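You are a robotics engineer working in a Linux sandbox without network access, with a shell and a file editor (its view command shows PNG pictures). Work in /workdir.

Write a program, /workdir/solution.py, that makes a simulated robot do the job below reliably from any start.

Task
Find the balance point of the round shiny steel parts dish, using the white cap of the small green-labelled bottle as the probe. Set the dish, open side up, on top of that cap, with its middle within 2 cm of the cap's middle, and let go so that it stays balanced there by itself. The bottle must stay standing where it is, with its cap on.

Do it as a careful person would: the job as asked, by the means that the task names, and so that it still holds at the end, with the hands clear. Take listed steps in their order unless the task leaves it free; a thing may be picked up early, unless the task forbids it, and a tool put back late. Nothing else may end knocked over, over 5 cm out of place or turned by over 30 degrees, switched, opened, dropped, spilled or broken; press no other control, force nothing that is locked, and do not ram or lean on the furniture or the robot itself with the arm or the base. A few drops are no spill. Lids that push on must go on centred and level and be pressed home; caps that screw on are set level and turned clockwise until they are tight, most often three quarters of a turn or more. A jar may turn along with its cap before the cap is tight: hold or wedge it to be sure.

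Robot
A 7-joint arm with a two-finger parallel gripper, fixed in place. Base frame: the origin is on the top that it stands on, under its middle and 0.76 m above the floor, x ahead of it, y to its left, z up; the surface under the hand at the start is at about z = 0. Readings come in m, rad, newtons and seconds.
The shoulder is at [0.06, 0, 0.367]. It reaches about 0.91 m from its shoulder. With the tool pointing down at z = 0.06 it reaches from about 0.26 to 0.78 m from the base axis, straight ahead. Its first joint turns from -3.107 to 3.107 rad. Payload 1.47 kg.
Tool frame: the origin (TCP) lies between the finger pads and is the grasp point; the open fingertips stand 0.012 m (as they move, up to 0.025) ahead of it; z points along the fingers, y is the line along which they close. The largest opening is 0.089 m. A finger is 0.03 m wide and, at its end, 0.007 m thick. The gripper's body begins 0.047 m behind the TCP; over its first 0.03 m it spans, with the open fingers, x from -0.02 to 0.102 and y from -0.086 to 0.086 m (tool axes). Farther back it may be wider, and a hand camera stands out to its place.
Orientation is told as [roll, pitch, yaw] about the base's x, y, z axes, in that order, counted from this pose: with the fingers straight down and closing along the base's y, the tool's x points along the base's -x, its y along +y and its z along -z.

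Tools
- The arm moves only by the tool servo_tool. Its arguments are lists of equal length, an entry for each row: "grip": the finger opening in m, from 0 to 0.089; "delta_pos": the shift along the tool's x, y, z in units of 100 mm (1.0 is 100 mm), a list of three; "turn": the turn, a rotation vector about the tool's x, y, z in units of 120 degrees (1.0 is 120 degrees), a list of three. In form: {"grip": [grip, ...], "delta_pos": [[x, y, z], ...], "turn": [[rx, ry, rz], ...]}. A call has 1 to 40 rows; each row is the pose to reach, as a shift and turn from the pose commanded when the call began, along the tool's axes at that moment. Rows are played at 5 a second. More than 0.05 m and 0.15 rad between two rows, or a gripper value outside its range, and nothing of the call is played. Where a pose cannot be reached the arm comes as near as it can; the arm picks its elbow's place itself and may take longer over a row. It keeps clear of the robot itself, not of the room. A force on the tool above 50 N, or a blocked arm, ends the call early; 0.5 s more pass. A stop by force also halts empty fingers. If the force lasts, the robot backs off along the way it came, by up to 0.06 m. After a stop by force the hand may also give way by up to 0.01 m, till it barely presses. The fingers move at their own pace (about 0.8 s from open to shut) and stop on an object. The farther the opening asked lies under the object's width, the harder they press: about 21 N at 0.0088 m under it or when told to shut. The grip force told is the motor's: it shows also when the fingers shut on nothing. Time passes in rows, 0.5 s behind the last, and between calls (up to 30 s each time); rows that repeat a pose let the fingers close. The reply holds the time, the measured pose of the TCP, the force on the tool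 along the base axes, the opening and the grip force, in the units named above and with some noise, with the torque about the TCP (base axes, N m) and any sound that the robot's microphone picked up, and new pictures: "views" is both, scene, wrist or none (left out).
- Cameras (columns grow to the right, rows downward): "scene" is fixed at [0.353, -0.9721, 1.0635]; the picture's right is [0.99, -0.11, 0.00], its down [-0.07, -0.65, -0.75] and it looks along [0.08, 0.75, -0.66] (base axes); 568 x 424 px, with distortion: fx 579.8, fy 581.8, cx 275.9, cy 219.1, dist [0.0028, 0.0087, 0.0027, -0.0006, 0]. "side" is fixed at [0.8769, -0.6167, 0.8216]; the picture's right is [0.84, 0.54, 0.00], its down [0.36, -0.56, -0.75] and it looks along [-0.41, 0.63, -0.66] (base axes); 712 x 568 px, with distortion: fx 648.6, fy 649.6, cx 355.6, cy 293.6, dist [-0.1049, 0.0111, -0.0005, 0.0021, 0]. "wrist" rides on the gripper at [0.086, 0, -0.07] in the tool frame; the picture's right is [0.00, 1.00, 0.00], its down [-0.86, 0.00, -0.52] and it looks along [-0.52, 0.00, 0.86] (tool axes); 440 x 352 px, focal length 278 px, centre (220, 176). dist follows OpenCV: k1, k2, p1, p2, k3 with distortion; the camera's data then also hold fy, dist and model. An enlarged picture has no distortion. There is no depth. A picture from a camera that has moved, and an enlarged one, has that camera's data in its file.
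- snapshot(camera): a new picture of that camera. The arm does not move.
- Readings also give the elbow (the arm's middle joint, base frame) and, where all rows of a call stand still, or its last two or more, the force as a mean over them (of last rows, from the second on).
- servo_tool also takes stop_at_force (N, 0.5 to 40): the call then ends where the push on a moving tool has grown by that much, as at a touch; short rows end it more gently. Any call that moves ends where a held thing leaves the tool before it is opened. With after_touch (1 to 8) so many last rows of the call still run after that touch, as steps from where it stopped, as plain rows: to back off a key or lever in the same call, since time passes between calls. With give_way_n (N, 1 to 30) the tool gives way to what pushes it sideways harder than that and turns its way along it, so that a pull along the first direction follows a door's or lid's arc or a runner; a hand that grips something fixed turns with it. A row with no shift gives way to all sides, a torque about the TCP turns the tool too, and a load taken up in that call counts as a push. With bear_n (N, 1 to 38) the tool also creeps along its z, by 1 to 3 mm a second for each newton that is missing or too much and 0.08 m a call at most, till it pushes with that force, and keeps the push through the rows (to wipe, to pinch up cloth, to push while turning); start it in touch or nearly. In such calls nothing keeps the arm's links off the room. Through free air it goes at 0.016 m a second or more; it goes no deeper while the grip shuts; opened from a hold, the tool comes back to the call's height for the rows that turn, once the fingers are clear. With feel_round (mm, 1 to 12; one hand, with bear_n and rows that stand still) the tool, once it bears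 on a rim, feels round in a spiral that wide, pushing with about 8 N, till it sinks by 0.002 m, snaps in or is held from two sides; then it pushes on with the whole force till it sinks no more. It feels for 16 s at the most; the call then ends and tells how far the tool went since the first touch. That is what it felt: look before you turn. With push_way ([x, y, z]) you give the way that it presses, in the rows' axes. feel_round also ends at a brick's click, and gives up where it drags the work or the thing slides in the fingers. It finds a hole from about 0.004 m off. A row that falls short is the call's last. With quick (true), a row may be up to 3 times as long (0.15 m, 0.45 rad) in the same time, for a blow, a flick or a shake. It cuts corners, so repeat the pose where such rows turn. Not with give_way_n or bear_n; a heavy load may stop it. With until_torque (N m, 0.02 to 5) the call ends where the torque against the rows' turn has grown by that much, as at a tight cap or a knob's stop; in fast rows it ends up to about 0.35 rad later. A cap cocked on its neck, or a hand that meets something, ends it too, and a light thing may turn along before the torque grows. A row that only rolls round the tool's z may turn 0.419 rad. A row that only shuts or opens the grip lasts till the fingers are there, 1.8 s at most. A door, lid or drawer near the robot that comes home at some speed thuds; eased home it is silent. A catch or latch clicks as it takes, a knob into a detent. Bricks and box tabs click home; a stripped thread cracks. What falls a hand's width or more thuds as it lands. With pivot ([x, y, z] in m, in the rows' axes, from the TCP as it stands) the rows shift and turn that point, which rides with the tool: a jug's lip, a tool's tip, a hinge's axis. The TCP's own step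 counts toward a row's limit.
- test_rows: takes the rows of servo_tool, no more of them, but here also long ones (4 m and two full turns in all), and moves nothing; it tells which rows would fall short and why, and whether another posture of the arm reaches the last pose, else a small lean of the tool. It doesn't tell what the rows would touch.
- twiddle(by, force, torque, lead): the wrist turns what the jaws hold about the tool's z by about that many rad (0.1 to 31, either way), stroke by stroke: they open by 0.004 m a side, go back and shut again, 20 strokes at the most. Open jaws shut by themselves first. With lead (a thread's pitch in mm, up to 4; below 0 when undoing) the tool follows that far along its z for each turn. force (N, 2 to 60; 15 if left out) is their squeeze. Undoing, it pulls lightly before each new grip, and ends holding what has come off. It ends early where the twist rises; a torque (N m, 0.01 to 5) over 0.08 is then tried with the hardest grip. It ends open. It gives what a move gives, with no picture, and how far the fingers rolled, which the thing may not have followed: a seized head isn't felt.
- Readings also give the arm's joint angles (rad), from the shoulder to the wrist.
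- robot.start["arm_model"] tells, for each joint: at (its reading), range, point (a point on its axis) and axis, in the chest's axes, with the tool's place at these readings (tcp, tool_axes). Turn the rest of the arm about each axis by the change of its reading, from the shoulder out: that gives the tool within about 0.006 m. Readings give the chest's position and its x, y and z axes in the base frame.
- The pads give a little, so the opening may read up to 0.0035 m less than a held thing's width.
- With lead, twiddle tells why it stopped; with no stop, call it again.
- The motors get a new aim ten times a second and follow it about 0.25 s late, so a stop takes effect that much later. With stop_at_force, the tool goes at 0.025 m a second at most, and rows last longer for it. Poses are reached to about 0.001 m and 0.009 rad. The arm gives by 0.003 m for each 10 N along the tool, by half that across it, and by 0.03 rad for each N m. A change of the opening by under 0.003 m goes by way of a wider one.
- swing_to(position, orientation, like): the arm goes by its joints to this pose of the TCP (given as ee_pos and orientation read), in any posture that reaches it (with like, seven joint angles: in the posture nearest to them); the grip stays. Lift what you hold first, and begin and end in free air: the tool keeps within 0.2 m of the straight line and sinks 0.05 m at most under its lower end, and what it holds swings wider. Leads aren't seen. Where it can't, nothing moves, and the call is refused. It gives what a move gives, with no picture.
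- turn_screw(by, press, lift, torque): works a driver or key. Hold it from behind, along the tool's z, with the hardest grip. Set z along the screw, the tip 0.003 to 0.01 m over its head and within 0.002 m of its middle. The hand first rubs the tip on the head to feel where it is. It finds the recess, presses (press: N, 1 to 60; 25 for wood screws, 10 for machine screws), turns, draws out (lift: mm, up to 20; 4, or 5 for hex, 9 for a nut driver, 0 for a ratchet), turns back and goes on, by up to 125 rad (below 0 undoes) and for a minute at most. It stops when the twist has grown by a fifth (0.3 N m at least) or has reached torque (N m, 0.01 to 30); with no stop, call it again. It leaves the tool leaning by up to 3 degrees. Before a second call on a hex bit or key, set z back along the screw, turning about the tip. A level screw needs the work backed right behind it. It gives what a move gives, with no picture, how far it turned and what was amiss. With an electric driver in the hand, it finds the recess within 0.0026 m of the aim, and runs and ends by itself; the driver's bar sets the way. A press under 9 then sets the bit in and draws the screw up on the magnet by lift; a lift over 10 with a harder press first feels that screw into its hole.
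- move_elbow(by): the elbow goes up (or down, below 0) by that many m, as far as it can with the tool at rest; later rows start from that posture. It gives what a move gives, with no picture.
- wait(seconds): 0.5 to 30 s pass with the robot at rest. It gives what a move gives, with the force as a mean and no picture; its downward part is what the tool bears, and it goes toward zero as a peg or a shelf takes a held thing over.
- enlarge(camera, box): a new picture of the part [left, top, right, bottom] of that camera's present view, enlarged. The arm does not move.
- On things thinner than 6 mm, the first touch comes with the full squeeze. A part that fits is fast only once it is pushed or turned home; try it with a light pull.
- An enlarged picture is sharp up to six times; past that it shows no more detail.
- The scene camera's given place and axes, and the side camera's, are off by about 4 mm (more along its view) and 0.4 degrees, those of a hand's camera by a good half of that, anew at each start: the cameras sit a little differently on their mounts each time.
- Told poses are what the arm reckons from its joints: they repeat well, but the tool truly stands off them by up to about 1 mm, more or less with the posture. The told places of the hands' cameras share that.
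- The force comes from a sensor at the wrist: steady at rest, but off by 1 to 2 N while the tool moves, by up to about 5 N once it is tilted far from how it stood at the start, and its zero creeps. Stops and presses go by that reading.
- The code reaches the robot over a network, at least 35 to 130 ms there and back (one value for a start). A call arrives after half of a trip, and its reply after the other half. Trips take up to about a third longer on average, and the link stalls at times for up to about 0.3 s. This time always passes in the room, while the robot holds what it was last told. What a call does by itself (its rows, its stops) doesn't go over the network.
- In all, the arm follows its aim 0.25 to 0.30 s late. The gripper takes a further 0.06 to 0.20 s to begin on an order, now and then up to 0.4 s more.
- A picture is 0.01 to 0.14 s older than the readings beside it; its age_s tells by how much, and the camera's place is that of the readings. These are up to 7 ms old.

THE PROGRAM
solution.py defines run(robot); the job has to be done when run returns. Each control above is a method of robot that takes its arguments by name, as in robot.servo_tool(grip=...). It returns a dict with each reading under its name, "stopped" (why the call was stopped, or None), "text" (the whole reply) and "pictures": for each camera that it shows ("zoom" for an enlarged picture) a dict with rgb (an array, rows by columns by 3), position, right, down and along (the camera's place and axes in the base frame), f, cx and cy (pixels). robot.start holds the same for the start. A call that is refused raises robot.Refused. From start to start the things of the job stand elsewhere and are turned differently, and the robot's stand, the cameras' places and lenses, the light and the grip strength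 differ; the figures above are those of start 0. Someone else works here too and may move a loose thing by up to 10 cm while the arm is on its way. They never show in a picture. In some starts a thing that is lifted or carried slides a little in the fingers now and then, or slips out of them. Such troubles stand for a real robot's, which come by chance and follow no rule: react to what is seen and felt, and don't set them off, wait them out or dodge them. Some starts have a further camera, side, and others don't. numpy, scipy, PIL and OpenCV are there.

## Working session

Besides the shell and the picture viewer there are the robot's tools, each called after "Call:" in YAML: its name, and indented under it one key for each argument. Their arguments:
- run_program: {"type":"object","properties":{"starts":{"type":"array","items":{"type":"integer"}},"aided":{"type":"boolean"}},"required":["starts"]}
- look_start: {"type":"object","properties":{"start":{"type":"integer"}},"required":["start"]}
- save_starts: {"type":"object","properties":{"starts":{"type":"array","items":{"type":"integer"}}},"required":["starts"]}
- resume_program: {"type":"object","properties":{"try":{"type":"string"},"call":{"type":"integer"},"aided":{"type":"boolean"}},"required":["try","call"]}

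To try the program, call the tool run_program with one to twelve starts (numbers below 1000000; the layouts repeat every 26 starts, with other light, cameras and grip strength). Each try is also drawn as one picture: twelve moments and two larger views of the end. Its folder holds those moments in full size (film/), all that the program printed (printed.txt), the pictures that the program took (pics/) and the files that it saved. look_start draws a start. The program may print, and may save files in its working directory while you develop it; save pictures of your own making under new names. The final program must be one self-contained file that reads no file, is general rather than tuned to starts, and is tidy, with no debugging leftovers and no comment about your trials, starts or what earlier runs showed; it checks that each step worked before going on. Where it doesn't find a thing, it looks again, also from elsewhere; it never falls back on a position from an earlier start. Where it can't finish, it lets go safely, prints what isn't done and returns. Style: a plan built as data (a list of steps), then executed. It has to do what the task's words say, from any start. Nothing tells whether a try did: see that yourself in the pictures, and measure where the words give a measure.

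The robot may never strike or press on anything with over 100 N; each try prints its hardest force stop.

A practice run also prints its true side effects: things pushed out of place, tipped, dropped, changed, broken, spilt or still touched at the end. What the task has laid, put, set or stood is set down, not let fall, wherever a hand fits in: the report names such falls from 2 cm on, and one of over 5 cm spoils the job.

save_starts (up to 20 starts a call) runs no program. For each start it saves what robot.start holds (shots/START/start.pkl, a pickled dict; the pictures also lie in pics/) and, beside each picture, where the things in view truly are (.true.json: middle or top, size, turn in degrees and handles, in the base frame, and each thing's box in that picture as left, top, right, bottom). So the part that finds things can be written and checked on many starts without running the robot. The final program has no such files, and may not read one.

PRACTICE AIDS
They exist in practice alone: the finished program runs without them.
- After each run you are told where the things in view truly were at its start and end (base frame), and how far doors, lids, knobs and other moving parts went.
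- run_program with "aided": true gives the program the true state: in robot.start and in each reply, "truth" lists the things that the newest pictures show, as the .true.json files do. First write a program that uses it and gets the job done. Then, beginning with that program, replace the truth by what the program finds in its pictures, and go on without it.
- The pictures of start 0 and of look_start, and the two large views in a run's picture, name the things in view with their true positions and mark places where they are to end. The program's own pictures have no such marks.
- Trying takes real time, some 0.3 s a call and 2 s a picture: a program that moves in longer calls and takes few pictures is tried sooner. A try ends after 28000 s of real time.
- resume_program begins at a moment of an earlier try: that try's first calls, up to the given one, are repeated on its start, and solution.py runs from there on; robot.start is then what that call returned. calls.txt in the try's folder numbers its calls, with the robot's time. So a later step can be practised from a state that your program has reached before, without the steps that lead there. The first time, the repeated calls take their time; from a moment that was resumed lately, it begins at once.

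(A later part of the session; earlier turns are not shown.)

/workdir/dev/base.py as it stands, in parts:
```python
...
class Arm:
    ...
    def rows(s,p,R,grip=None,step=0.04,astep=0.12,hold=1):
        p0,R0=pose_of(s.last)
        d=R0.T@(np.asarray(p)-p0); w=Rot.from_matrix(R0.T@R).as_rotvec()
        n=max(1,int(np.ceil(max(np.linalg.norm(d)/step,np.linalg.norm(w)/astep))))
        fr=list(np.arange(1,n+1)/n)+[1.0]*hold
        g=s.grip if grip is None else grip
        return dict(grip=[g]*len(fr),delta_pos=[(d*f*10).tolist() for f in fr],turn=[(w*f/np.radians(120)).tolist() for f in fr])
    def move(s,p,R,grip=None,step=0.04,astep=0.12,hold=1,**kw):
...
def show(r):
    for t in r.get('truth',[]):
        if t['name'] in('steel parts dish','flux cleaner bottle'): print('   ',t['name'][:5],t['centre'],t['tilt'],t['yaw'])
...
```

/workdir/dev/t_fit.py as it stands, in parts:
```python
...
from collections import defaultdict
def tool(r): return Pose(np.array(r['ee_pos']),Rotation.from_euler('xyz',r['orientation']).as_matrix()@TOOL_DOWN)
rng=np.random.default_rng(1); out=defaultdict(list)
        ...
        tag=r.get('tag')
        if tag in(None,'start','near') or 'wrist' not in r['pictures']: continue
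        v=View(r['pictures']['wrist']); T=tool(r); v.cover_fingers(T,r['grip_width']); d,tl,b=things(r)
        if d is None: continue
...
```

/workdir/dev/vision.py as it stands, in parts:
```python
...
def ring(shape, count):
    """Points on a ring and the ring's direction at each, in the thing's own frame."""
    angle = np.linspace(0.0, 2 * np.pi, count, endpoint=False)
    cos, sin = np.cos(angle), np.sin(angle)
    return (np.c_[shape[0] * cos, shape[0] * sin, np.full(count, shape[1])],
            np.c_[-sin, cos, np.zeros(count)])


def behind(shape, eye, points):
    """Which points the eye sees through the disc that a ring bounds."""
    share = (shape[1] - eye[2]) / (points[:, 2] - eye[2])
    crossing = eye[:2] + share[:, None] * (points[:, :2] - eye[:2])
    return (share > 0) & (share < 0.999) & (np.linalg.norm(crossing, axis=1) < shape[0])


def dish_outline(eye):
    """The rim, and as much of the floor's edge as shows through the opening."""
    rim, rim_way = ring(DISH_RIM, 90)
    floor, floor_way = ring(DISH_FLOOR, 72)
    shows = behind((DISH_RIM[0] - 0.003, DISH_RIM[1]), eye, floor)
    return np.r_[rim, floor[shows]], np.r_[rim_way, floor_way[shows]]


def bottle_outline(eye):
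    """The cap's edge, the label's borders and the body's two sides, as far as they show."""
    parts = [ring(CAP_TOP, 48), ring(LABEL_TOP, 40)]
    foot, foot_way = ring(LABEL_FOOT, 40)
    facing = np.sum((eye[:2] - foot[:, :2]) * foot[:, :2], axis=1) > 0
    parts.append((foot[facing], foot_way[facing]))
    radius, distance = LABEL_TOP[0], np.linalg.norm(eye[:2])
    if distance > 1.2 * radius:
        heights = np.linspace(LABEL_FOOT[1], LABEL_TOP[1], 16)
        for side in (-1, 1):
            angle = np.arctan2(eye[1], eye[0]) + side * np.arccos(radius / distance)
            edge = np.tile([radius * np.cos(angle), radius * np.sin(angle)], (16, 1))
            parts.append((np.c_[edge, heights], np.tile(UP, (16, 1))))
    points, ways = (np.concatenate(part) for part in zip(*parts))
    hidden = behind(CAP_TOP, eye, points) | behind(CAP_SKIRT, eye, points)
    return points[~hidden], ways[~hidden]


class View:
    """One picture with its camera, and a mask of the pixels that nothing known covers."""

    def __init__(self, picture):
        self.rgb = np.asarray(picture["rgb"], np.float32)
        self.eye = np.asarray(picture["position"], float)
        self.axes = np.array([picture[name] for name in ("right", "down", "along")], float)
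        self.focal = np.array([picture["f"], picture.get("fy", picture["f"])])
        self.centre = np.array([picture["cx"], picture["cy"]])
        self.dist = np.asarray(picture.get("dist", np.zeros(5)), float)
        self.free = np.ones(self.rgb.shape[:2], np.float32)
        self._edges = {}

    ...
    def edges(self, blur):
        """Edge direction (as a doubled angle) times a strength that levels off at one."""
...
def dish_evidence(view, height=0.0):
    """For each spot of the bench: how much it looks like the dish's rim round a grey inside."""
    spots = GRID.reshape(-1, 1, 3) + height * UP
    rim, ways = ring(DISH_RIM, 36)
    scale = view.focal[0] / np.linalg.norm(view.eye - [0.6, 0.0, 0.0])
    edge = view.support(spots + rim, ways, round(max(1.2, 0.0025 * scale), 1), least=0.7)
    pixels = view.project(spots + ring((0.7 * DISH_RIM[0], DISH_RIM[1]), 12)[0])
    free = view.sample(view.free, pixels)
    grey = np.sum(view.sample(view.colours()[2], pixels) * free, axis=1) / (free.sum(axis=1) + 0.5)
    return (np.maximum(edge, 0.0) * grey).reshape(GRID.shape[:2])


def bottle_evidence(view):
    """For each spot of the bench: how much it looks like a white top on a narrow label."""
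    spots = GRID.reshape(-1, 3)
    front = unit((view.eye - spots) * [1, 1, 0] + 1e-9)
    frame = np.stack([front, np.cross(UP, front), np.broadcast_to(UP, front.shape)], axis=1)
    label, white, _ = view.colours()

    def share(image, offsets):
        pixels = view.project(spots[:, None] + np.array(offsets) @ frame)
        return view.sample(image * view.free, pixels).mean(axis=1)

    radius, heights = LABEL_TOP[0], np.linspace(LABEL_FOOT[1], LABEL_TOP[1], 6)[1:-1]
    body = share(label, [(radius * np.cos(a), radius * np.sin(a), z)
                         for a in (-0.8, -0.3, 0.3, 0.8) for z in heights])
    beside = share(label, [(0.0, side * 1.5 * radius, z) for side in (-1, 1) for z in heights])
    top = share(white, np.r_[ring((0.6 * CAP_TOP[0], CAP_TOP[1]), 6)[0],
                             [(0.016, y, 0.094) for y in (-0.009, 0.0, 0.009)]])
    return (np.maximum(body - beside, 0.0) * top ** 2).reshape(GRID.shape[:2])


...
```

```bash
cd /workdir; cat > solution.py <<'E'
"""Balances the steel parts dish on the cap of the green-labelled bottle.

The dish is pinched by its wall, centred over the cap by sight and lowered by feel. The grip is
then eased so that the cap alone bears it: if it tips it is caught and shifted, if it stays level
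the hand leaves. PLAN, at the end of the file, lists the steps.
"""
import itertools
from dataclasses import dataclass
from typing import Callable

import cv2
import numpy as np
from scipy import ndimage
from scipy.spatial.transform import Rotation

UP = np.array([0.0, 0.0, 1.0])
TOOL_DOWN = np.diag([-1.0, 1.0, -1.0])

# The things' shapes, as rings: (radius, height over the foot) in metres.
DISH_RIM = (0.0745, 0.042)
DISH_FLOOR = (0.0625, 0.0145)
DISH_BELLY = (0.066, 0.012)
CAP_TOP = (0.0137, 0.122)
CAP_SKIRT = (0.0137, 0.106)
LABEL_TOP = (0.0227, 0.086)
LABEL_FOOT = (0.0227, 0.011)

# The pinch: where the TCP sits on the dish's wall, and how far that wall leans outward (rad).
PINCH = (0.0715, 0.040)
WALL_LEAN = 0.35
REACHING_LEAN = 0.65

# Finger openings (m).
ASTRIDE, EASED, SHUT = 0.035, 0.013, 0.0
WALL_WIDTHS = (0.0015, 0.011)

TRAVEL_HEIGHT = 0.20
BACK_OUT = 0.06
GOAL_RADIUS = 0.02
SEEN = 0.5
MAX_SETBACKS = 14

LOOKOUTS = [(0.44, 0.14, 0.44), (0.62, 0.14, 0.42), (0.44, -0.02, 0.44), (0.56, 0.28, 0.40)]
ELBOW_UP = [0.35, -0.4, 0.0, 2.0, 0.0, 1.2, -1.3]
SHOULDER = np.array([0.06, 0.0, 0.367])
WRIST = (0.0, 0.0, -0.29)
EASY_REACH = 0.45

# Turns of the hand round the dish, from the side that faces the robot. Negative ones bring it to
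# the bench's open side.
PICK_TURNS = (0.0, -0.45, -0.9, -1.35, -1.8, -2.25, -2.7, 0.45, 0.9)
PLACE_TURNS = (0.0, -0.45, -0.9, -1.35, -1.8)

# Points that span the fingers, the gripper's body and its camera, in the tool frame.
HAND_POINTS = np.array(
    list(itertools.product((-0.015, 0.015), (-0.03, 0.0, 0.03), (0.02, -0.02)))
    + list(itertools.product((-0.04, 0.0, 0.04), np.linspace(-0.07, 0.07, 5), (-0.047, -0.09, -0.14)))
    + list(itertools.product((0.075, 0.11), (-0.03, 0.0, 0.03), (-0.047, -0.09, -0.14))))


# ------------------------------------------------------------------------------------- geometry

def unit(v):
    return v / np.linalg.norm(v, axis=-1, keepdims=True)


def about(axis, angle):
    return Rotation.from_euler(axis, angle).as_matrix()


def ramp(value, low, high):
    return np.clip((value - low) / (high - low), 0.0, 1.0)


def tipping(axis):
    """The least turn that takes the vertical to this axis."""
    hinge = np.cross(UP, axis)
    sine = np.linalg.norm(hinge)
    return Rotation.from_rotvec(hinge * np.arctan2(sine, axis[2]) / max(sine, 1e-9)).as_matrix()


@dataclass
class Pose:
    """A frame. A thing's frame lies in the middle of its foot, with z along its axis."""
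    at: np.ndarray
    axes: np.ndarray

    @staticmethod
    def upright(at):
        return Pose(np.array(at, float), np.eye(3))

    def place(self, points):
        return np.asarray(points) @ self.axes.T + self.at

    def local(self, points):
        return (np.asarray(points) - self.at) @ self.axes

    def __matmul__(self, other):
        return Pose(self.place(other.at), self.axes @ other.axes)

    def inverse(self):
        return Pose(-self.at @ self.axes, self.axes.T)

    def shifted(self, by):
        return Pose(self.at + by, self.axes)

    def backed(self, by):
        return self.shifted(-by * self.axes[:, 2])

    def raised_to(self, height):
        return self.shifted(max(0.0, height - self.at[2]) * UP)

    def apart(self, other):
        """The level distance to another frame."""
        return float(np.linalg.norm((self.at - other.at)[:2]))

    @property
    def tilt(self):
        return float(np.arccos(np.clip(self.axes[2, 2], -1.0, 1.0)))

    @property
    def bearing(self):
        return float(np.arctan2(self.at[1], self.at[0]))


def pinch_axes(heading, lean=WALL_LEAN):
    """The tool's axes on the wall of a level dish that lies in this direction from the hand."""
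    return about("z", heading) @ about("y", -lean) @ about("z", -np.pi / 2) @ TOOL_DOWN


def pinch_pose(dish, heading, lean=WALL_LEAN):
    on_wall = Pose(about("z", heading) @ [-PINCH[0], 0.0, PINCH[1]], pinch_axes(heading, lean))
    return Pose(dish.at, tipping(dish.axes[:, 2])) @ on_wall


def hand_gap(tool, bottle):
    """The level gap between the bottle and those parts of the hand that are low enough to hit it."""
    points = np.concatenate([tool.backed(by).place(HAND_POINTS) for by in (0, BACK_OUT / 2, BACK_OUT)])
    low = points[points[:, 2] < CAP_TOP[1] + 0.015]
    return np.linalg.norm((low - bottle.at)[:, :2], axis=1).min(initial=1.0) - LABEL_TOP[0]


def awkwardness(tool):
    """How far the arm is from half stretched."""
    return abs(np.linalg.norm(tool.place(WRIST) - SHOULDER) - EASY_REACH)


# --------------------------------------------------------------------------------------- vision

def ring(shape, count):
    """Points on a ring and the ring's direction at each, in the thing's own frame."""
    angle = np.linspace(0.0, 2 * np.pi, count, endpoint=False)
    cos, sin = np.cos(angle), np.sin(angle)
    return (np.c_[shape[0] * cos, shape[0] * sin, np.full(count, shape[1])],
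            np.c_[-sin, cos, np.zeros(count)])


def behind(shape, eye, points):
    """Which points the eye sees through the disc that a ring bounds."""
    share = (shape[1] - eye[2]) / (points[:, 2] - eye[2])
    crossing = eye[:2] + share[:, None] * (points[:, :2] - eye[:2])
    return (share > 0) & (share < 0.999) & (np.linalg.norm(crossing, axis=1) < shape[0])


def dish_outline(eye):
    """The rim, and as much of the floor's edge as shows through the opening."""
    rim, rim_way = ring(DISH_RIM, 90)
    floor, floor_way = ring(DISH_FLOOR, 72)
    shows = behind((DISH_RIM[0] - 0.003, DISH_RIM[1]), eye, floor)
    return np.r_[rim, floor[shows]], np.r_[rim_way, floor_way[shows]]


def bottle_outline(eye):
    """The cap's edge, the label's borders and the body's two sides, as far as they show."""
    parts = [ring(CAP_TOP, 48), ring(LABEL_TOP, 40)]
    foot, foot_way = ring(LABEL_FOOT, 40)
    facing = np.sum((eye[:2] - foot[:, :2]) * foot[:, :2], axis=1) > 0
    parts.append((foot[facing], foot_way[facing]))
    radius, distance = LABEL_TOP[0], np.linalg.norm(eye[:2])
    if distance > 1.2 * radius:
        heights = np.linspace(LABEL_FOOT[1], LABEL_TOP[1], 16)
        for side in (-1, 1):
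            angle = np.arctan2(eye[1], eye[0]) + side * np.arccos(radius / distance)
            edge = np.tile([radius * np.cos(angle), radius * np.sin(angle)], (len(heights), 1))
            parts.append((np.c_[edge, heights], np.tile(UP, (len(heights), 1))))
    points, ways = (np.concatenate(part) for part in zip(*parts))
    hidden = behind(CAP_TOP, eye, points) | behind(CAP_SKIRT, eye, points)
    return points[~hidden], ways[~hidden]


class View:
    """One picture with its camera, and a mask of the pixels that nothing known covers."""

    def __init__(self, picture):
        self.rgb = np.asarray(picture["rgb"], np.float32)
        self.eye = np.asarray(picture["position"], float)
        self.axes = np.array([picture[name] for name in ("right", "down", "along")], float)
        self.focal = np.array([picture["f"], picture.get("fy", picture["f"])])
        self.centre = np.array([picture["cx"], picture["cy"]])
        self.dist = np.asarray(picture.get("dist", np.zeros(5)), float)
        self.free = np.ones(self.rgb.shape[:2], np.float32)

        # Edge direction, as a doubled angle, times a strength that levels off at one.
        tone = cv2.GaussianBlur(np.log(self.rgb + 25.0), (0, 0), 0.8)
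        dx, dy = (cv2.Sobel(tone, cv2.CV_32F, i, 1 - i, scale=1 / 8) for i in (1, 0))
        xx, yy, xy = (np.sum(a * b, axis=2) for a, b in ((dx, dx), (dy, dy), (dx, dy)))
        self.edges = {0: np.dstack([xx - yy, 2 * xy]) / (xx + yy + 0.05 ** 2)[..., None]}

        # Maps from 0 to 1: plain grey, white, and the label's green or its orange panel.
        red, green, blue = np.log(cv2.GaussianBlur(self.rgb, (0, 0), 0.7) + 8.0).transpose(2, 0, 1)
        self.grey = ramp(np.maximum(abs(red - green), abs(blue - green)), 0.32, 0.2)
        self.white = self.grey * ramp(np.exp(green), 70.0, 110.0)
        self.label = np.maximum(ramp(green - red, 0.2, 0.45) * ramp(green - blue, -0.25, -0.05),
                                ramp(red - green, 0.2, 0.45) * ramp(red - blue, 0.0, 0.25))

    def project(self, points):
        local = (points - self.eye) @ self.axes.T
        flat = local[..., :2] / np.maximum(local[..., 2:], 1e-3)
        if self.dist.any():
            k1, k2, p1, p2, k3 = self.dist
            x, y = flat[..., 0], flat[..., 1]
            r2 = np.minimum(x * x + y * y, 1.5)
            gain = 1 + r2 * (k1 + r2 * (k2 + r2 * k3))
            flat = np.stack([x * gain + 2 * p1 * x * y + p2 * (r2 + 2 * x * x),
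                             y * gain + p1 * (r2 + 2 * y * y) + 2 * p2 * x * y], axis=-1)
        return np.clip(flat * self.focal + self.centre - 0.5, -3e4, 3e4)

    def cover(self, points):
        """Masks the convex body that these points span, with a margin."""
        hull = cv2.convexHull(np.round(self.project(points)).astype(np.int32))
        cv2.fillConvexPoly(self.free, hull, 0.0)
        cv2.polylines(self.free, [hull], True, 0.0, 9)

    def cover_fingers(self, tool, opening):
        sections = ((0.025, 0.008), (-0.010, 0.020), (-0.030, 0.040))
        for side in (-1, 1):
            self.cover(tool.place([(x, side * (opening / 2 + y), z) for x in (-0.016, 0.016)
                                   for z, thickness in sections for y in (0.0, thickness)]))

    def cover_dish(self, dish):
        self.cover(dish.place(np.r_[ring(DISH_RIM, 48)[0], ring(DISH_BELLY, 48)[0]]))

    @staticmethod
    def sample(image, pixels):
        """The image's values at pixels given as (candidates, points, 2); zero outside it."""
        pixels = pixels.astype(np.float32)
        return np.concatenate([cv2.remap(image, pixels[i:i + 30000], None, cv2.INTER_LINEAR)
                               for i in range(0, len(pixels), 30000)])

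    def share(self, image, points, least=1.0):
        """A map's mean over each candidate's free points, counting at least that share of all."""
        pixels = self.project(points)
        free = self.sample(self.free, pixels)
        return (np.sum(self.sample(image, pixels) * free, axis=1)
                / np.maximum(free.sum(axis=1), least * free.shape[1]))

    def support(self, points, ways, blur, least):
        """How well the picture's edges run along each candidate outline, up to about 0.8."""
        if blur not in self.edges:
            self.edges[blur] = cv2.GaussianBlur(self.edges[0], (0, 0), blur)
        pixels = self.project(points)
        du, dv = np.moveaxis(self.project(points + 1e-3 * ways) - pixels, -1, 0)
        edge = self.sample(self.edges[blur], pixels)
        along = edge[..., 0] * (dv * dv - du * du) - edge[..., 1] * 2 * du * dv
        free = self.sample(self.free, pixels)
        return (np.sum(along / (du * du + dv * dv + 1e-12) * free, axis=1)
                / np.maximum(free.sum(axis=1), least * free.shape[1]))


def fit(view, outline, guess, spread, pivot, least, random):
    """Moves a pose until its outline lies on the picture's edges; gives (support, pose).

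    spread says how far off the guess may be: along the base's axes, then about them at the pivot.
    """
    pose, scatter, count = guess, np.diag(spread), 900
    for blur in (5.0, 2.5, 1.2):
        points, ways = outline(pose.local(view.eye))
        for _ in range(3):
            moves = random.standard_normal((count, 6)) @ scatter
            moves[0] = 0.0
            turns = Rotation.from_rotvec(moves[:, 3:]).as_matrix().transpose(0, 2, 1)
            tried = (pose.place(points) - pivot) @ turns + (pivot + moves[:, :3])[:, None]
            scores = view.support(tried, ways @ pose.axes.T @ turns, blur, least)
            best = np.argsort(-scores)[:count // 25]
            shift, turn = moves[best[0], :3], turns[best[0]].T
            pose = Pose(turn @ (pose.at - pivot) + pivot + shift, turn @ pose.axes)
            pivot = pivot + shift
            values, vectors = np.linalg.eigh(np.cov(moves[best].T) + np.diag(spread / 40) ** 2)
            scatter, count = 1.2 * (vectors * np.sqrt(np.maximum(values, 0.0))).T, 300
    return float(scores[best[0]]), pose


def best_fit(view, outline, guess, spread, pivot=None, least=0.35):
    """The best of several fits that search ever wider; gives (support, pose)."""
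    random = np.random.default_rng(0)
    pivot = guess.at if pivot is None else pivot
    return max((fit(view, outline, guess, np.multiply(spread, scale), pivot, least, random)
                for scale in (0.4, 1.0, 1.0, 2.0)), key=lambda result: result[0])


def free_dish(view, guess, pivot=None):
    """The dish near a guess, at any height and tilt, or None."""
    support, dish = best_fit(view, dish_outline, guess, (0.004, 0.004, 0.004, 0.07, 0.07, 0), pivot)
    return dish if support > SEEN else None


def resting_dish(view, guess):
    """The dish near a guess, flat on the bench or else propped up on something, or None."""
    flat = Pose.upright(guess.at * [1, 1, 0])
    support, dish = best_fit(view, dish_outline, flat, (0.008, 0.008, 0, 0, 0, 0))
    if support > 0.62:
        return dish
    loose_support, loose = best_fit(view, dish_outline, dish, (0.006, 0.006, 0.004, 0.1, 0.1, 0))
    if loose_support > max(support + 0.08, SEEN) and 0.05 < loose.tilt < 0.5 and loose.at[2] < 0.03:
        return loose
    return dish if support > SEEN else None


def label_points(eye, spots):
    """For bottles at these spots: points on the label where it faces the eye, and beside it."""
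    front = unit((eye - spots) * [1, 1, 0] + 1e-9)
    frame = np.stack([front, np.cross(UP, front), np.broadcast_to(UP, front.shape)], axis=1)
    radius, heights = LABEL_TOP[0], np.linspace(LABEL_FOOT[1], LABEL_TOP[1], 7)[1:-1]
    on = [(radius * np.cos(a), radius * np.sin(a), z) for a in (-0.9, -0.3, 0.3, 0.9) for z in heights]
    beside = [(0.0, side * 1.5 * radius, z) for side in (-1, 1) for z in heights]
    shoulder = [(0.016, y, 0.094) for y in (-0.009, 0.0, 0.009)]
    top = np.r_[ring((0.6 * CAP_TOP[0], CAP_TOP[1]), 6)[0], shoulder]
    return [spots[:, None] + np.array(part) @ frame for part in (on, beside, top)]


def standing_bottle(view, guess):
    """The bottle near a guess, or None."""
    support, bottle = best_fit(view, bottle_outline, guess, (0.008, 0.008, 0, 0, 0, 0), least=0.2)
    on, _, top = label_points(view.eye, bottle.at[None])
    coloured = view.share(view.label, on, 0.2)[0] > 0.15 or view.share(view.white, top)[0] > 0.8
    return bottle if support > 0.42 and coloured else None


GRID = np.stack(np.meshgrid(np.arange(0.15, 1.05, 0.005), np.arange(-0.45, 0.45, 0.005), [0.0],
                            indexing="ij"), axis=-1)[:, :, 0]


def dish_evidence(view):
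    """For each spot of the bench: how much it looks like the dish's rim round a grey inside."""
    spots = GRID.reshape(-1, 1, 3)
    rim, ways = ring(DISH_RIM, 36)
    pixels_per_metre = view.focal[0] * abs(view.axes[2, 2]) / max(view.eye[2] - DISH_RIM[1], 0.05)
    edge = view.support(spots + rim, ways, max(1.2, 0.0025 * pixels_per_metre), 0.7)
    grey = view.share(view.grey, spots + ring((0.7 * DISH_RIM[0], DISH_RIM[1]), 12)[0], 0.4)
    return (np.maximum(edge * grey / 0.7, 0.0) ** 4).reshape(GRID.shape[:2])


def bottle_evidence(view):
    """For each spot of the bench: how much it looks like a white top on a narrow label."""
    on, beside, top = label_points(view.eye, GRID.reshape(-1, 3))
    label = np.maximum(view.share(view.label, on) - view.share(view.label, beside), 0.0)
    return (label * view.share(view.white, top) ** 2).reshape(GRID.shape[:2])


def best_spot(maps, enough):
    """The spot that the views agree on, allowing for their mounting errors, or None."""
    total = sum(0.95 * ndimage.maximum_filter(m, 5) + 0.05 * m for m in maps)
    index = np.unravel_index(np.argmax(total), total.shape)
    return Pose.upright(GRID[index]) if total[index] > enough else None


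# --------------------------------------------------------------------------------------- motion

class Setback(Exception):
    """A step did not work out. The plan goes on from the named step; with none, it ends."""

    def __init__(self, reason, resume):
        super().__init__(reason)
        self.resume = resume


class Hand:
    """The tool's motions and readings. held is the dish's pose in the tool frame, if pinched."""

    def __init__(self, robot):
        self.robot = robot
        self.reading = robot.start
        self.grip = min(robot.start["grip_width"], 0.089)
        self.held = None

    @property
    def pose(self):
        turn = Rotation.from_euler("xyz", self.reading["orientation"]).as_matrix()
        return Pose(np.array(self.reading["ee_pos"], float), turn @ TOOL_DOWN)

    @property
    def on_wall(self):
        return WALL_WIDTHS[0] < self.reading["grip_width"] < WALL_WIDTHS[1]

    def rows(self, poses):
        steps = [self.pose.inverse() @ pose for pose in poses]
        return {"grip": [self.grip] * len(steps),
                "delta_pos": [(step.at / 0.1).tolist() for step in steps],
                "turn": [(Rotation.from_matrix(step.axes).as_rotvec() / np.radians(120)).tolist()
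                         for step in steps]}

    def path(self, start, goal, pace):
        """Poses that ease from start to goal, on a straight line for the TCP or the held dish."""
        pivot = np.zeros(3) if self.held is None else self.held.at
        turn = Rotation.from_matrix(start.axes.T @ goal.axes).as_rotvec()
        shift = goal.place(pivot) - start.place(pivot)
        count = int(np.ceil(1.5 * max(np.linalg.norm(shift) / pace, np.linalg.norm(turn) / 0.13, 0.1)))
        poses = []
        for time in np.arange(1, count + 1) / count:
            share = time * time * (3 - 2 * time)
            axes = start.axes @ Rotation.from_rotvec(share * turn).as_matrix()
            poses.append(Pose(start.place(pivot) + share * shift - axes @ pivot, axes))
        return poses

    def reaches(self, *goals):
        poses = [self.pose, *goals]
        path = [pose for leg in zip(poses, goals) for pose in self.path(*leg, 0.05)]
        some = np.linspace(len(path) - 1, 0, min(len(path), 40)).round().astype(int)[::-1]
        return "fall short" not in self.robot.test_rows(**self.rows([path[i] for i in some]))["text"]

    def note(self, reading):
        self.reading = reading
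        if self.held is not None and not self.on_wall:
            self.held = None
            raise Setback("the dish slipped out of the fingers", "withdraw")

    def play(self, poses, look=False, **options):
        if look:
            options["views"] = "wrist"
        self.note(self.robot.servo_tool(**self.rows(poses), **options))

    def move(self, goal, pace=0.035, look=False):
        poses = self.path(self.pose, goal, pace) + [goal]
        for first in range(0, len(poses), 40):
            self.play(poses[first:first + 40], look)
            if self.reading["stopped"]:
                break
        off = goal.inverse() @ self.pose
        if np.linalg.norm(off.at) > 0.012 or Rotation.from_matrix(off.axes).magnitude() > 0.06:
            raise Setback("the arm did not get to where it was sent", "get ready")

    def rise(self, height=TRAVEL_HEIGHT):
        if self.pose.at[2] < height - 0.01:
            self.move(self.pose.raised_to(height), 0.03)

    def travel(self, goal, look=False):
        """Goes up, over and down to the goal."""
        self.rise()
        if goal.at[2] < TRAVEL_HEIGHT - 0.01:
            self.move(goal.raised_to(TRAVEL_HEIGHT))
        self.move(goal, look=look)

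    def feel_along(self, shift, pitch, force, look=False):
        """Shifts in short even rows, stopping at a touch."""
        count = int(np.clip(np.ceil(np.linalg.norm(shift) / pitch), 1, 40))
        self.play([self.pose.shifted(shift * (i + 1) / count) for i in range(count)], look,
                  stop_at_force=force)

    def set_grip(self, opening, look=False):
        self.grip = opening
        self.play([self.pose] * 3, look)

    def support_force(self):
        """The upward force on the tool at rest."""
        self.note(self.robot.wait(seconds=0.5))
        return self.reading["mean force"][2]

    def view(self):
        """The wrist camera's picture from where the tool stands."""
        pictures = self.reading.get("pictures") or self.robot.snapshot(camera="wrist")["pictures"]
        view = View(pictures["wrist"])
        view.cover_fingers(self.pose, self.reading["grip_width"])
        return view

    def holding(self, spot, heading):
        """The tool's pose that has the dish level at a spot, lying in this direction from it."""
        if self.held is None:
            return pinch_pose(Pose.upright(spot), heading)
        axes = pinch_axes(heading)
        axes = tipping(axes @ self.held.axes[:, 2]).T @ axes
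        return Pose(spot - axes @ self.held.at, axes)


# ---------------------------------------------------------------------------------------- steps

class Job:
    """What is known of the scene, and the steps of the plan."""

    def __init__(self, robot):
        self.robot = robot
        self.hand = Hand(robot)
        self.cameras = [name for name in robot.start["pictures"] if name != "wrist"]
        self.lookouts = itertools.cycle(LOOKOUTS)
        self.fresh_lookout = False
        self.dish = None
        self.bottle = None
        self.pick_heading = 0.0
        self.place_heading = 0.0
        self.balance_shift = np.zeros(3)

    def over_cap(self, gap):
        spot = self.bottle.at + self.balance_shift + (CAP_TOP[1] + gap) * UP
        return self.hand.holding(spot, self.place_heading)

    def look_at_held(self):
        """Measures how the dish sits in the fingers; gives the view, with the dish masked."""
        view, tool = self.hand.view(), self.hand.pose
        dish = free_dish(view, tool @ self.hand.held, tool.at)
        if dish is None:
            raise Setback("the dish does not sit in the fingers as it should", "get ready")
        self.hand.held = tool.inverse() @ dish
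        view.cover_dish(dish)
        return view

    def look_at_resting(self):
        """Measures where the dish lies; gives how far that is from where it was thought to be."""
        view = self.hand.view()
        dish = resting_dish(view, self.dish)
        if dish is None:
            spot = best_spot([dish_evidence(view)], 0.1)
            dish = spot and resting_dish(view, spot)
        if dish is None:
            raise Setback("the dish is not where it was seen", "survey")
        moved, self.dish = dish.apart(self.dish), dish
        return moved

    def off_centre(self):
        """Measures the held dish and the bottle under it; gives how far the dish is off its aim."""
        bottle = standing_bottle(self.look_at_held(), self.bottle)
        if bottle is None:
            raise Setback("the bottle is not under the dish", "survey")
        self.bottle = bottle
        return (self.hand.pose @ self.hand.held).apart(bottle.shifted(self.balance_shift))

    def put_back(self):
        """Stands a held dish on the spot that it came from, and takes the hand away."""
        hand = self.hand
        if hand.held is not None:
            spot = self.dish.at * [1, 1, 0]
            low = hand.holding(spot + 0.03 * UP, self.pick_heading)
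            if (hand.pose @ hand.held).apart(self.dish) > 0.03:
                hand.travel(low.raised_to(TRAVEL_HEIGHT))
            hand.feel_along((low.at[2] - hand.pose.at[2]) * UP, 0.005, 4.0)
            if not hand.reading["stopped"]:
                hand.feel_along(-0.04 * UP, 0.002, 3.0)
            hand.held = None
        self.withdraw()

    def get_ready(self):
        """Frees the hand and swings the arm, elbow up and wrist mid-range, to a lookout."""
        if self.hand.grip < ASTRIDE:
            self.put_back()
        self.hand.rise(0.38)
        turn = Rotation.from_matrix(pinch_axes(0.0) @ TOOL_DOWN).as_euler("xyz").tolist()
        lookout = Pose.upright(next(self.lookouts))
        self.hand.note(self.robot.swing_to(position=lookout.at.tolist(), orientation=turn,
                                           like=ELBOW_UP))
        if self.hand.pose.apart(lookout) > 0.02:
            raise Setback("the arm did not swing to its lookout", "get ready")
        self.fresh_lookout = True

    def survey(self):
        """Finds the bottle, and the dish unless it is held, with all cameras."""
        hand, bottle_maps, dish_maps = self.hand, [], []
        hand.rise()
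        for look in range(len(LOOKOUTS) + 1):
            if look or not (self.fresh_lookout or hand.held):
                hand.move(Pose(np.array(next(self.lookouts)), pinch_axes(0.0)), look=True)
            self.fresh_lookout = False
            views = [hand.view() if hand.held is None else self.look_at_held()]
            views += [View(self.robot.snapshot(camera=name)["pictures"][name]) for name in self.cameras]
            bottle_maps += [bottle_evidence(view) for view in views]
            dish_maps += [dish_evidence(view) for view in views if hand.held is None]
            bottle = best_spot(bottle_maps, 0.35)
            dish = self.dish if hand.held else best_spot(dish_maps, 0.35)
            if bottle and dish:
                self.bottle, self.dish = bottle, dish
                return
        raise Setback("no " + ("upright dish" if bottle else "standing bottle") + " was found", None)

    def measure_cap(self):
        """Picks the side from which the dish will be set on the cap, and looks closely from there."""
        hand, top = self.hand, self.bottle.at + CAP_TOP[1] * UP
        headings = sorted((self.bottle.bearing + turn for turn in PLACE_TURNS),
                          key=lambda heading: awkwardness(hand.holding(top, heading)))
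        for heading in headings:
            lookout = hand.holding(top + about("z", heading) @ [0.115, 0.03, 0.115], heading)
            if hand.reaches(lookout, hand.holding(top, heading)):
                break
        else:
            raise Setback("the cap is out of reach", "get ready")
        self.place_heading = heading
        hand.rise(lookout.at[2])
        hand.move(lookout, look=True)
        bottle = standing_bottle(hand.view() if hand.held is None else self.look_at_held(), self.bottle)
        if bottle is None:
            raise Setback("the bottle is not where it was seen", "survey")
        self.bottle = bottle

    def pick_side(self, lean):
        """The easiest heading at which the hand gets to the dish's wall clear of the bottle."""
        def cost(turn):
            return awkwardness(pinch_pose(self.dish, self.dish.bearing + turn, lean)) + 0.1 * (turn > 0)

        for turn in sorted(PICK_TURNS, key=cost):
            tool = pinch_pose(self.dish, self.dish.bearing + turn, lean)
            hover = tool.backed(BACK_OUT)
            way = [hover.raised_to(TRAVEL_HEIGHT), hover, tool]
            if hand_gap(tool, self.bottle) > 0.012 and self.hand.reaches(*way):
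                return self.dish.bearing + turn
        return None

    def aim(self):
        """Brings the open fingers over the dish's wall, until two looks agree on where it lies."""
        hand = self.hand
        hand.grip = ASTRIDE
        hand.travel(pinch_pose(self.dish, self.dish.bearing).backed(0.17).raised_to(0.22)
                    if self.dish.at[0] > 0.6 else hand.holding(self.dish.at + 0.2 * UP, -1.35), look=True)
        self.look_at_resting()
        heading = self.pick_side(WALL_LEAN)
        if heading is None:
            self.draw_nearer()
            raise Setback("the dish lay out of reach and was drawn nearer", "aim")
        self.pick_heading = heading
        hand.travel(pinch_pose(self.dish, heading).backed(BACK_OUT), look=True)
        if self.look_at_resting() > 0.012:
            raise Setback("the dish has been moved", "aim")
        hand.move(pinch_pose(self.dish, heading).backed(BACK_OUT - 0.015), look=True)
        if self.look_at_resting() > 0.005:
            raise Setback("the dish has been moved", "aim")

    def draw_nearer(self):
        """Hooks a finger inside a far dish's wall and slides the dish toward the robot."""
        hand, heading = self.hand, self.pick_side(REACHING_LEAN)
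        if heading is None:
            raise Setback("the dish is out of the hand's reach", None)
        tool = pinch_pose(self.dish, heading, REACHING_LEAN).shifted(0.006 * UP)
        pull = about("z", heading) @ [-0.07, 0.0, 0.0]
        hand.travel(tool.backed(BACK_OUT))
        hand.feel_along(tool.at - hand.pose.at, 0.005, 5.0)
        hand.feel_along(pull, 0.005, 10.0)
        hand.move(hand.pose.shifted(-0.2 * pull).backed(BACK_OUT), 0.015)
        self.dish = self.dish.shifted(0.8 * pull)

    def pinch(self):
        """Lowers the fingers astride the wall, sees that it is between them, and shuts them."""
        hand = self.hand
        tool = pinch_pose(self.dish, self.pick_heading)
        hand.feel_along(tool.at - hand.pose.at, 0.005, 5.0, look=True)
        dish = free_dish(hand.view(), self.dish)
        if dish is None or dish.apart(self.dish) > 0.01 or np.linalg.norm(hand.pose.at - tool.at) > 0.005:
            self.withdraw()
            raise Setback("the fingers did not come astride the dish's wall", "aim")
        hand.set_grip(SHUT)
        if not hand.on_wall:
            self.withdraw()
            raise Setback("the fingers did not shut on the dish's wall", "aim")
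        hand.held = hand.pose.inverse() @ self.dish

    def lift(self):
        """Lifts the dish off the bench, away from a bottle close by, and sees that it sits well."""
        hand = self.hand
        room = self.dish.apart(self.bottle) - DISH_RIM[0] - LABEL_TOP[0]
        aside = unit((self.dish.at - self.bottle.at) * [1, 1, 0]) * max(0.0, 0.02 - room)
        hand.move(hand.pose.shifted(0.03 * UP + aside), 0.012, look=True)
        self.look_at_held()
        dish = hand.pose @ hand.held
        rim_to_fingertips = 0.025 - hand.held.place(ring(DISH_RIM, 90)[0])[:, 2].min()
        if dish.at[2] < 0.015 or dish.tilt > 0.2 or rim_to_fingertips < 0.014:
            self.put_back()
            raise Setback("the hold on the dish is poor", "aim")

    def carry(self):
        self.hand.rise()
        self.hand.move(self.over_cap(0.038), look=True)

    def centre(self):
        """Levels the dish and brings it to just over the cap, measuring both in the same picture."""
        self.off_centre()
        for _ in range(4):
            self.hand.move(self.over_cap(0.010), 0.015, look=True)
            if self.off_centre() < 0.004 and (self.hand.pose @ self.hand.held).tilt < 0.045:
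                return
        raise Setback("the dish did not come to rest over the cap", "carry")

    def set_down(self):
        """Lowers the dish until the cap is felt to bear it."""
        hand = self.hand
        hanging, lowest = hand.support_force(), hand.pose.at[2] - 0.019
        hand.feel_along(-0.018 * UP, 0.001, 2.0)
        while hand.support_force() - hanging < 1.0:
            if hand.pose.at[2] < lowest:
                raise Setback("the cap was not felt under the dish", "survey")
            hand.play([hand.pose.shifted(-0.0007 * UP)])
        if self.off_centre() > 0.007 or (hand.pose @ hand.held).tilt > 0.09:
            hand.move(hand.pose.shifted(0.012 * UP), 0.006, look=True)
            raise Setback("the dish shifted on its way down", "centre")

    def try_balance(self):
        """Eases the grip, so that the dish is free to tip but can still be caught."""
        hand = self.hand
        held, hand.held = hand.held, None
        hand.set_grip(EASED, look=True)
        dish = free_dish(hand.view(), hand.pose @ held)
        if dish is None or dish.tilt < 0.06:
            return
        hand.set_grip(SHUT)
        hand.held = held
        self.balance_shift -= 0.007 * unit(dish.axes[:, 2] * [1, 1, 0])
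        self.balance_shift /= max(1.0, np.linalg.norm(self.balance_shift) / (0.75 * GOAL_RADIUS))
        hand.move(hand.pose.shifted(0.012 * UP), 0.006, look=True)
        raise Setback("the dish tipped on the cap and was caught", "centre")

    def withdraw(self):
        """Opens the fingers and draws them out along the wall."""
        self.hand.set_grip(ASTRIDE)
        self.hand.move(self.hand.pose.backed(BACK_OUT), 0.015)

    def confirm(self):
        """Stands clear, and sees that the dish stays level on the cap by itself."""
        hand = self.hand
        hand.move(hand.pose.shifted(0.06 * UP))
        hand.note(self.robot.wait(seconds=2.0))
        dish = free_dish(hand.view(), self.bottle.shifted(self.balance_shift + CAP_TOP[1] * UP))
        if (dish is None or dish.tilt > 0.09 or abs(dish.at[2] - CAP_TOP[1]) > 0.015
                or dish.apart(self.bottle) > GOAL_RADIUS):
            raise Setback("the dish is not on the cap", "survey")
        print(f"Done: the dish rests on the cap, {1000 * dish.apart(self.bottle):.0f} mm off its middle.")


@dataclass
class Step:
    name: str
    action: Callable[[Job], None]
    only_empty_handed: bool = False


PLAN = [
    Step("get ready", Job.get_ready),
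    Step("survey", Job.survey),
    Step("measure cap", Job.measure_cap),
    Step("aim", Job.aim, only_empty_handed=True),
    Step("pinch", Job.pinch, only_empty_handed=True),
    Step("lift", Job.lift),
    Step("carry", Job.carry),
    Step("centre", Job.centre),
    Step("set down", Job.set_down),
    Step("try balance", Job.try_balance),
    Step("withdraw", Job.withdraw),
    Step("confirm", Job.confirm),
]


def execute(plan, job):
    """Runs the steps in order, going back after setbacks; gives the steps that are left undone."""
    names = [step.name for step in plan]
    index = setbacks = 0
    while index < len(plan):
        step = plan[index]
        try:
            if not (step.only_empty_handed and job.hand.held):
                step.action(job)
            index += 1
        except (Setback, job.robot.Refused) as trouble:
            print(f"{step.name}: {trouble}")
            resume, setbacks = getattr(trouble, "resume", names[0]), setbacks + 1
            if resume is None or setbacks > MAX_SETBACKS:
                return names[index:]
            index = names.index(resume)
    return []


def run(robot):
    job = Job(robot)
    undone = execute(PLAN, job)
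    if undone:
        try:
            job.put_back()
        except (Setback, robot.Refused) as trouble:
            print(f"letting go: {trouble}")
        print("Not done: the dish is not balanced on the cap. Steps left: " + ", ".join(undone) + ".")
E
python3 -c "import solution"; cp solution.py dev/v1.py
```

```text
(no output)
```

Call:
run_program:
  starts: [2,3,14,20]

```text
start 2: the program ran to its end; ended at 53 s after 30 calls; force stops 0; side effects: none; picture: runs/007_start2/film.png
truly, at the start (base frame, m): steel parts dish middle [0.75, 0.015, 0.021], turned 0.0 degrees; lid middle [0.343, -0.031, 0.114], turned 34.0 degrees; flux cleaner bottle middle [0.343, -0.031, 0.059], turned 34.0 degrees; screen heating plate plug middle [0.37, -0.172, 0.012], turned 0.0 degrees; lid middle [0.5, -0.29, 0.21], turned 10.0 degrees; water bottle middle [0.5, -0.29, 0.107], turned 10.0 degrees; battery charging dock plug middle [0.23, -0.172, 0.012], turned 0.0 degrees; vacuum laminator plug middle [0.695, -0.175, 0.012], turned 0.0 degrees; screen heating plate cord middle [0.368, -0.266, 0.012]
truly, at the end (base frame, m): steel parts dish middle [0.341, -0.034, 0.142], turned -101.0 degrees; lid middle [0.343, -0.031, 0.114], turned 34.0 degrees; flux cleaner bottle middle [0.343, -0.031, 0.059], turned 34.0 degrees; screen heating plate plug middle [0.37, -0.172, 0.012], turned 0.0 degrees; battery charging dock plug middle [0.23, -0.172, 0.012], turned 0.0 degrees; lid middle [0.5, -0.29, 0.21], turned 10.0 degrees; battery charging dock cord middle [0.231, -0.227, 0.016]; water bottle middle [0.5, -0.29, 0.107], turned 10.0 degrees; screen heating plate cord middle [0.368, -0.266, 0.012]; dock switch middle [0.302, -0.281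, 0.023], turned to -12.0 degrees (shut -12.0, open 12.0)
truly, parts that move: dock switch turns from -12 (shut) to 12 (open) degrees: -12 at the start, -12 to -12 on the way, -12 at the end; spray pump slides from 0 (shut) to 6 (open) mm: -0 at the start, -0 to -0 on the way, -0 at the end
Done: the dish rests on the cap, 2 mm off its middle.

start 3: the program ran to its end; ended at 57 s after 30 calls; force stops 0; side effects: none; picture: runs/007_start3/film.png
truly, at the start (base frame, m): steel parts dish middle [0.8, 0.015, 0.021], turned 0.0 degrees; lid middle [0.419, -0.061, 0.114], turned -119.0 degrees; lid middle [0.55, -0.29, 0.21], turned 10.0 degrees; battery charging dock cord middle [0.281, -0.227, 0.016]; dock switch middle [0.352, -0.281, 0.023], turned to -12.0 degrees (shut -12.0, open 12.0); battery charging dock plug middle [0.28, -0.172, 0.012], turned 0.0 degrees; battery charging dock middle [0.285, -0.28, 0.01], turned 0.0 degrees; screen heating plate middle [0.35, -0.405, 0.038], turned 0.0 degrees; screen heating plate cord middle [0.418, -0.266, 0.012]; screen heating plate plug middle [0.42, -0.172, 0.012], turned 0.0 degrees; glue curing box middle [0.07, -0.375, 0.043], turned 0.0 degrees; glue curing box cord middle [0.089, -0.25, 0.013]; water bottle middle [0.55, -0.29, 0.107], turned 10.0 degrees; glue curing box plug middle [0.09, -0.172, 0.012], turned 0.0 degrees; flux cleaner bottle middle [0.419, -0.061, 0.059], turned -119.0 degrees; heater dial middle [0.365, -0.484, 0.034], turned to 0.0 degrees (shut 0.0, open 216.0)
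truly, at the end (base frame, m): steel parts dish middle [0.417, -0.063, 0.142], turned -115.0 degrees; lid middle [0.419, -0.061, 0.114], turned -119.0 degrees; flux cleaner bottle middle [0.419, -0.061, 0.059], turned -119.0 degrees; screen heating plate plug middle [0.42, -0.172, 0.012], turned 0.0 degrees; lid middle [0.55, -0.29, 0.21], turned 10.0 degrees; battery charging dock plug middle [0.28, -0.172, 0.012], turned 0.0 degrees; water bottle middle [0.55, -0.29, 0.107], turned 10.0 degrees; screen heating plate cord middle [0.418, -0.266, 0.012]; battery charging dock cord middle [0.281, -0.227, 0.016]; dock switch middle [0.352, -0.281, 0.023], turned to -12.0 degrees (shut -12.0, open 12.0); battery charging dock middle [0.285, -0.28, 0.01], turned 0.0 degrees; vacuum laminator plug middle [0.745, -0.175, 0.012], turned 0.0 degrees
truly, parts that move: dock switch turns from -12 (shut) to 12 (open) degrees: -12 at the start, -12 to -12 on the way, -12 at the end; heater dial turns from 0 (shut) to 216 (open) degrees: 0 at the start, 0 to 0 on the way, 0 at the end; heater switch turns from -12 (shut) to 12 (open) degrees: -12 at the start, -12 to -12 on the way, -12 at the end; spray pump slides from 0 (shut) to 6 (open) mm: -0 at the start, -0 to -0 on the way, -0 at the end
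Done: the dish rests on the cap, 2 mm off its middle.

start 14: the program ran to its end; ended at 51 s after 30 calls; force stops 0; side effects: none; picture: runs/007_start14/film.png
truly, at the start (base frame, m): steel parts dish middle [0.85, 0.015, 0.021], turned 0.0 degrees; lid middle [0.382, 0.109, 0.114], turned 111.0 degrees; flux cleaner bottle middle [0.382, 0.109, 0.059], turned 111.0 degrees; screen heating plate plug middle [0.47, -0.172, 0.012], turned 0.0 degrees; battery charging dock plug middle [0.33, -0.172, 0.012], turned 0.0 degrees; lid middle [0.6, -0.29, 0.21], turned 10.0 degrees; battery charging dock cord middle [0.331, -0.227, 0.016]
truly, at the end (base frame, m): steel parts dish middle [0.382, 0.108, 0.142], turned -91.0 degrees; lid middle [0.382, 0.109, 0.114], turned 111.0 degrees; flux cleaner bottle middle [0.382, 0.109, 0.059], turned 111.0 degrees
truly, parts that move: dock switch turns from -12 (shut) to 12 (open) degrees: -12 at the start, -12 to -12 on the way, -12 at the end; spray pump slides from 0 (shut) to 6 (open) mm: -0 at the start, -0 to -0 on the way, -0 at the end
Done: the dish rests on the cap, 1 mm off its middle.

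start 20: the program ran to its end; ended at 89 s after 49 calls; force stops 0; side effects: none; picture: runs/007_start20/film.png
truly, at the start (base frame, m): steel parts dish middle [0.75, 0.015, 0.021], turned 0.0 degrees; lid middle [0.604, 0.078, 0.114], turned -30.0 degrees; lid middle [0.5, -0.29, 0.21], turned 10.0 degrees; water bottle middle [0.5, -0.29, 0.107], turned 10.0 degrees; screen heating plate plug middle [0.37, -0.172, 0.012], turned 0.0 degrees; screen heating plate cord middle [0.368, -0.266, 0.012]; flux cleaner bottle middle [0.604, 0.078, 0.059], turned -30.0 degrees; dock switch middle [0.302, -0.281, 0.023], turned to -12.0 degrees (shut -12.0, open 12.0); battery charging dock plug middle [0.23, -0.172, 0.012], turned 0.0 degrees; vacuum laminator plug middle [0.695, -0.175, 0.012], turned 0.0 degrees; battery charging dock cord middle [0.231, -0.227, 0.016]; screw tub middle [0.619, -0.289, 0.016], turned 0.0 degrees; spray pump middle [0.773, -0.315, 0.164], slid to -0.0 (shut 0.0, open 0.006); battery charging dock middle [0.235, -0.28, 0.01], turned 0.0 degrees; vacuum laminator cord middle [0.683, -0.289, 0.01]; screen heating plate middle [0.3, -0.405, 0.038], turned 0.0 degrees
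truly, at the end (base frame, m): steel parts dish middle [0.6, 0.082, 0.142], turned 0.0 degrees; lid middle [0.604, 0.078, 0.114], turned -30.0 degrees; flux cleaner bottle middle [0.604, 0.078, 0.059], turned -30.0 degrees; vacuum laminator plug middle [0.695, -0.175, 0.012], turned 0.0 degrees; screen heating plate plug middle [0.37, -0.172, 0.012], turned 0.0 degrees; lid middle [0.5, -0.29, 0.21], turned 10.0 degrees
truly, parts that move: dock switch turns from -12 (shut) to 12 (open) degrees: -12 at the start, -12 to -12 on the way, -12 at the end; spray pump slides from 0 (shut) to 6 (open) mm: -0 at the start, -0 to -0 on the way, -0 at the end
carry: the dish slipped out of the fingers
confirm: the dish is not on the cap
Done: the dish rests on the cap, 6 mm off its middle.
```

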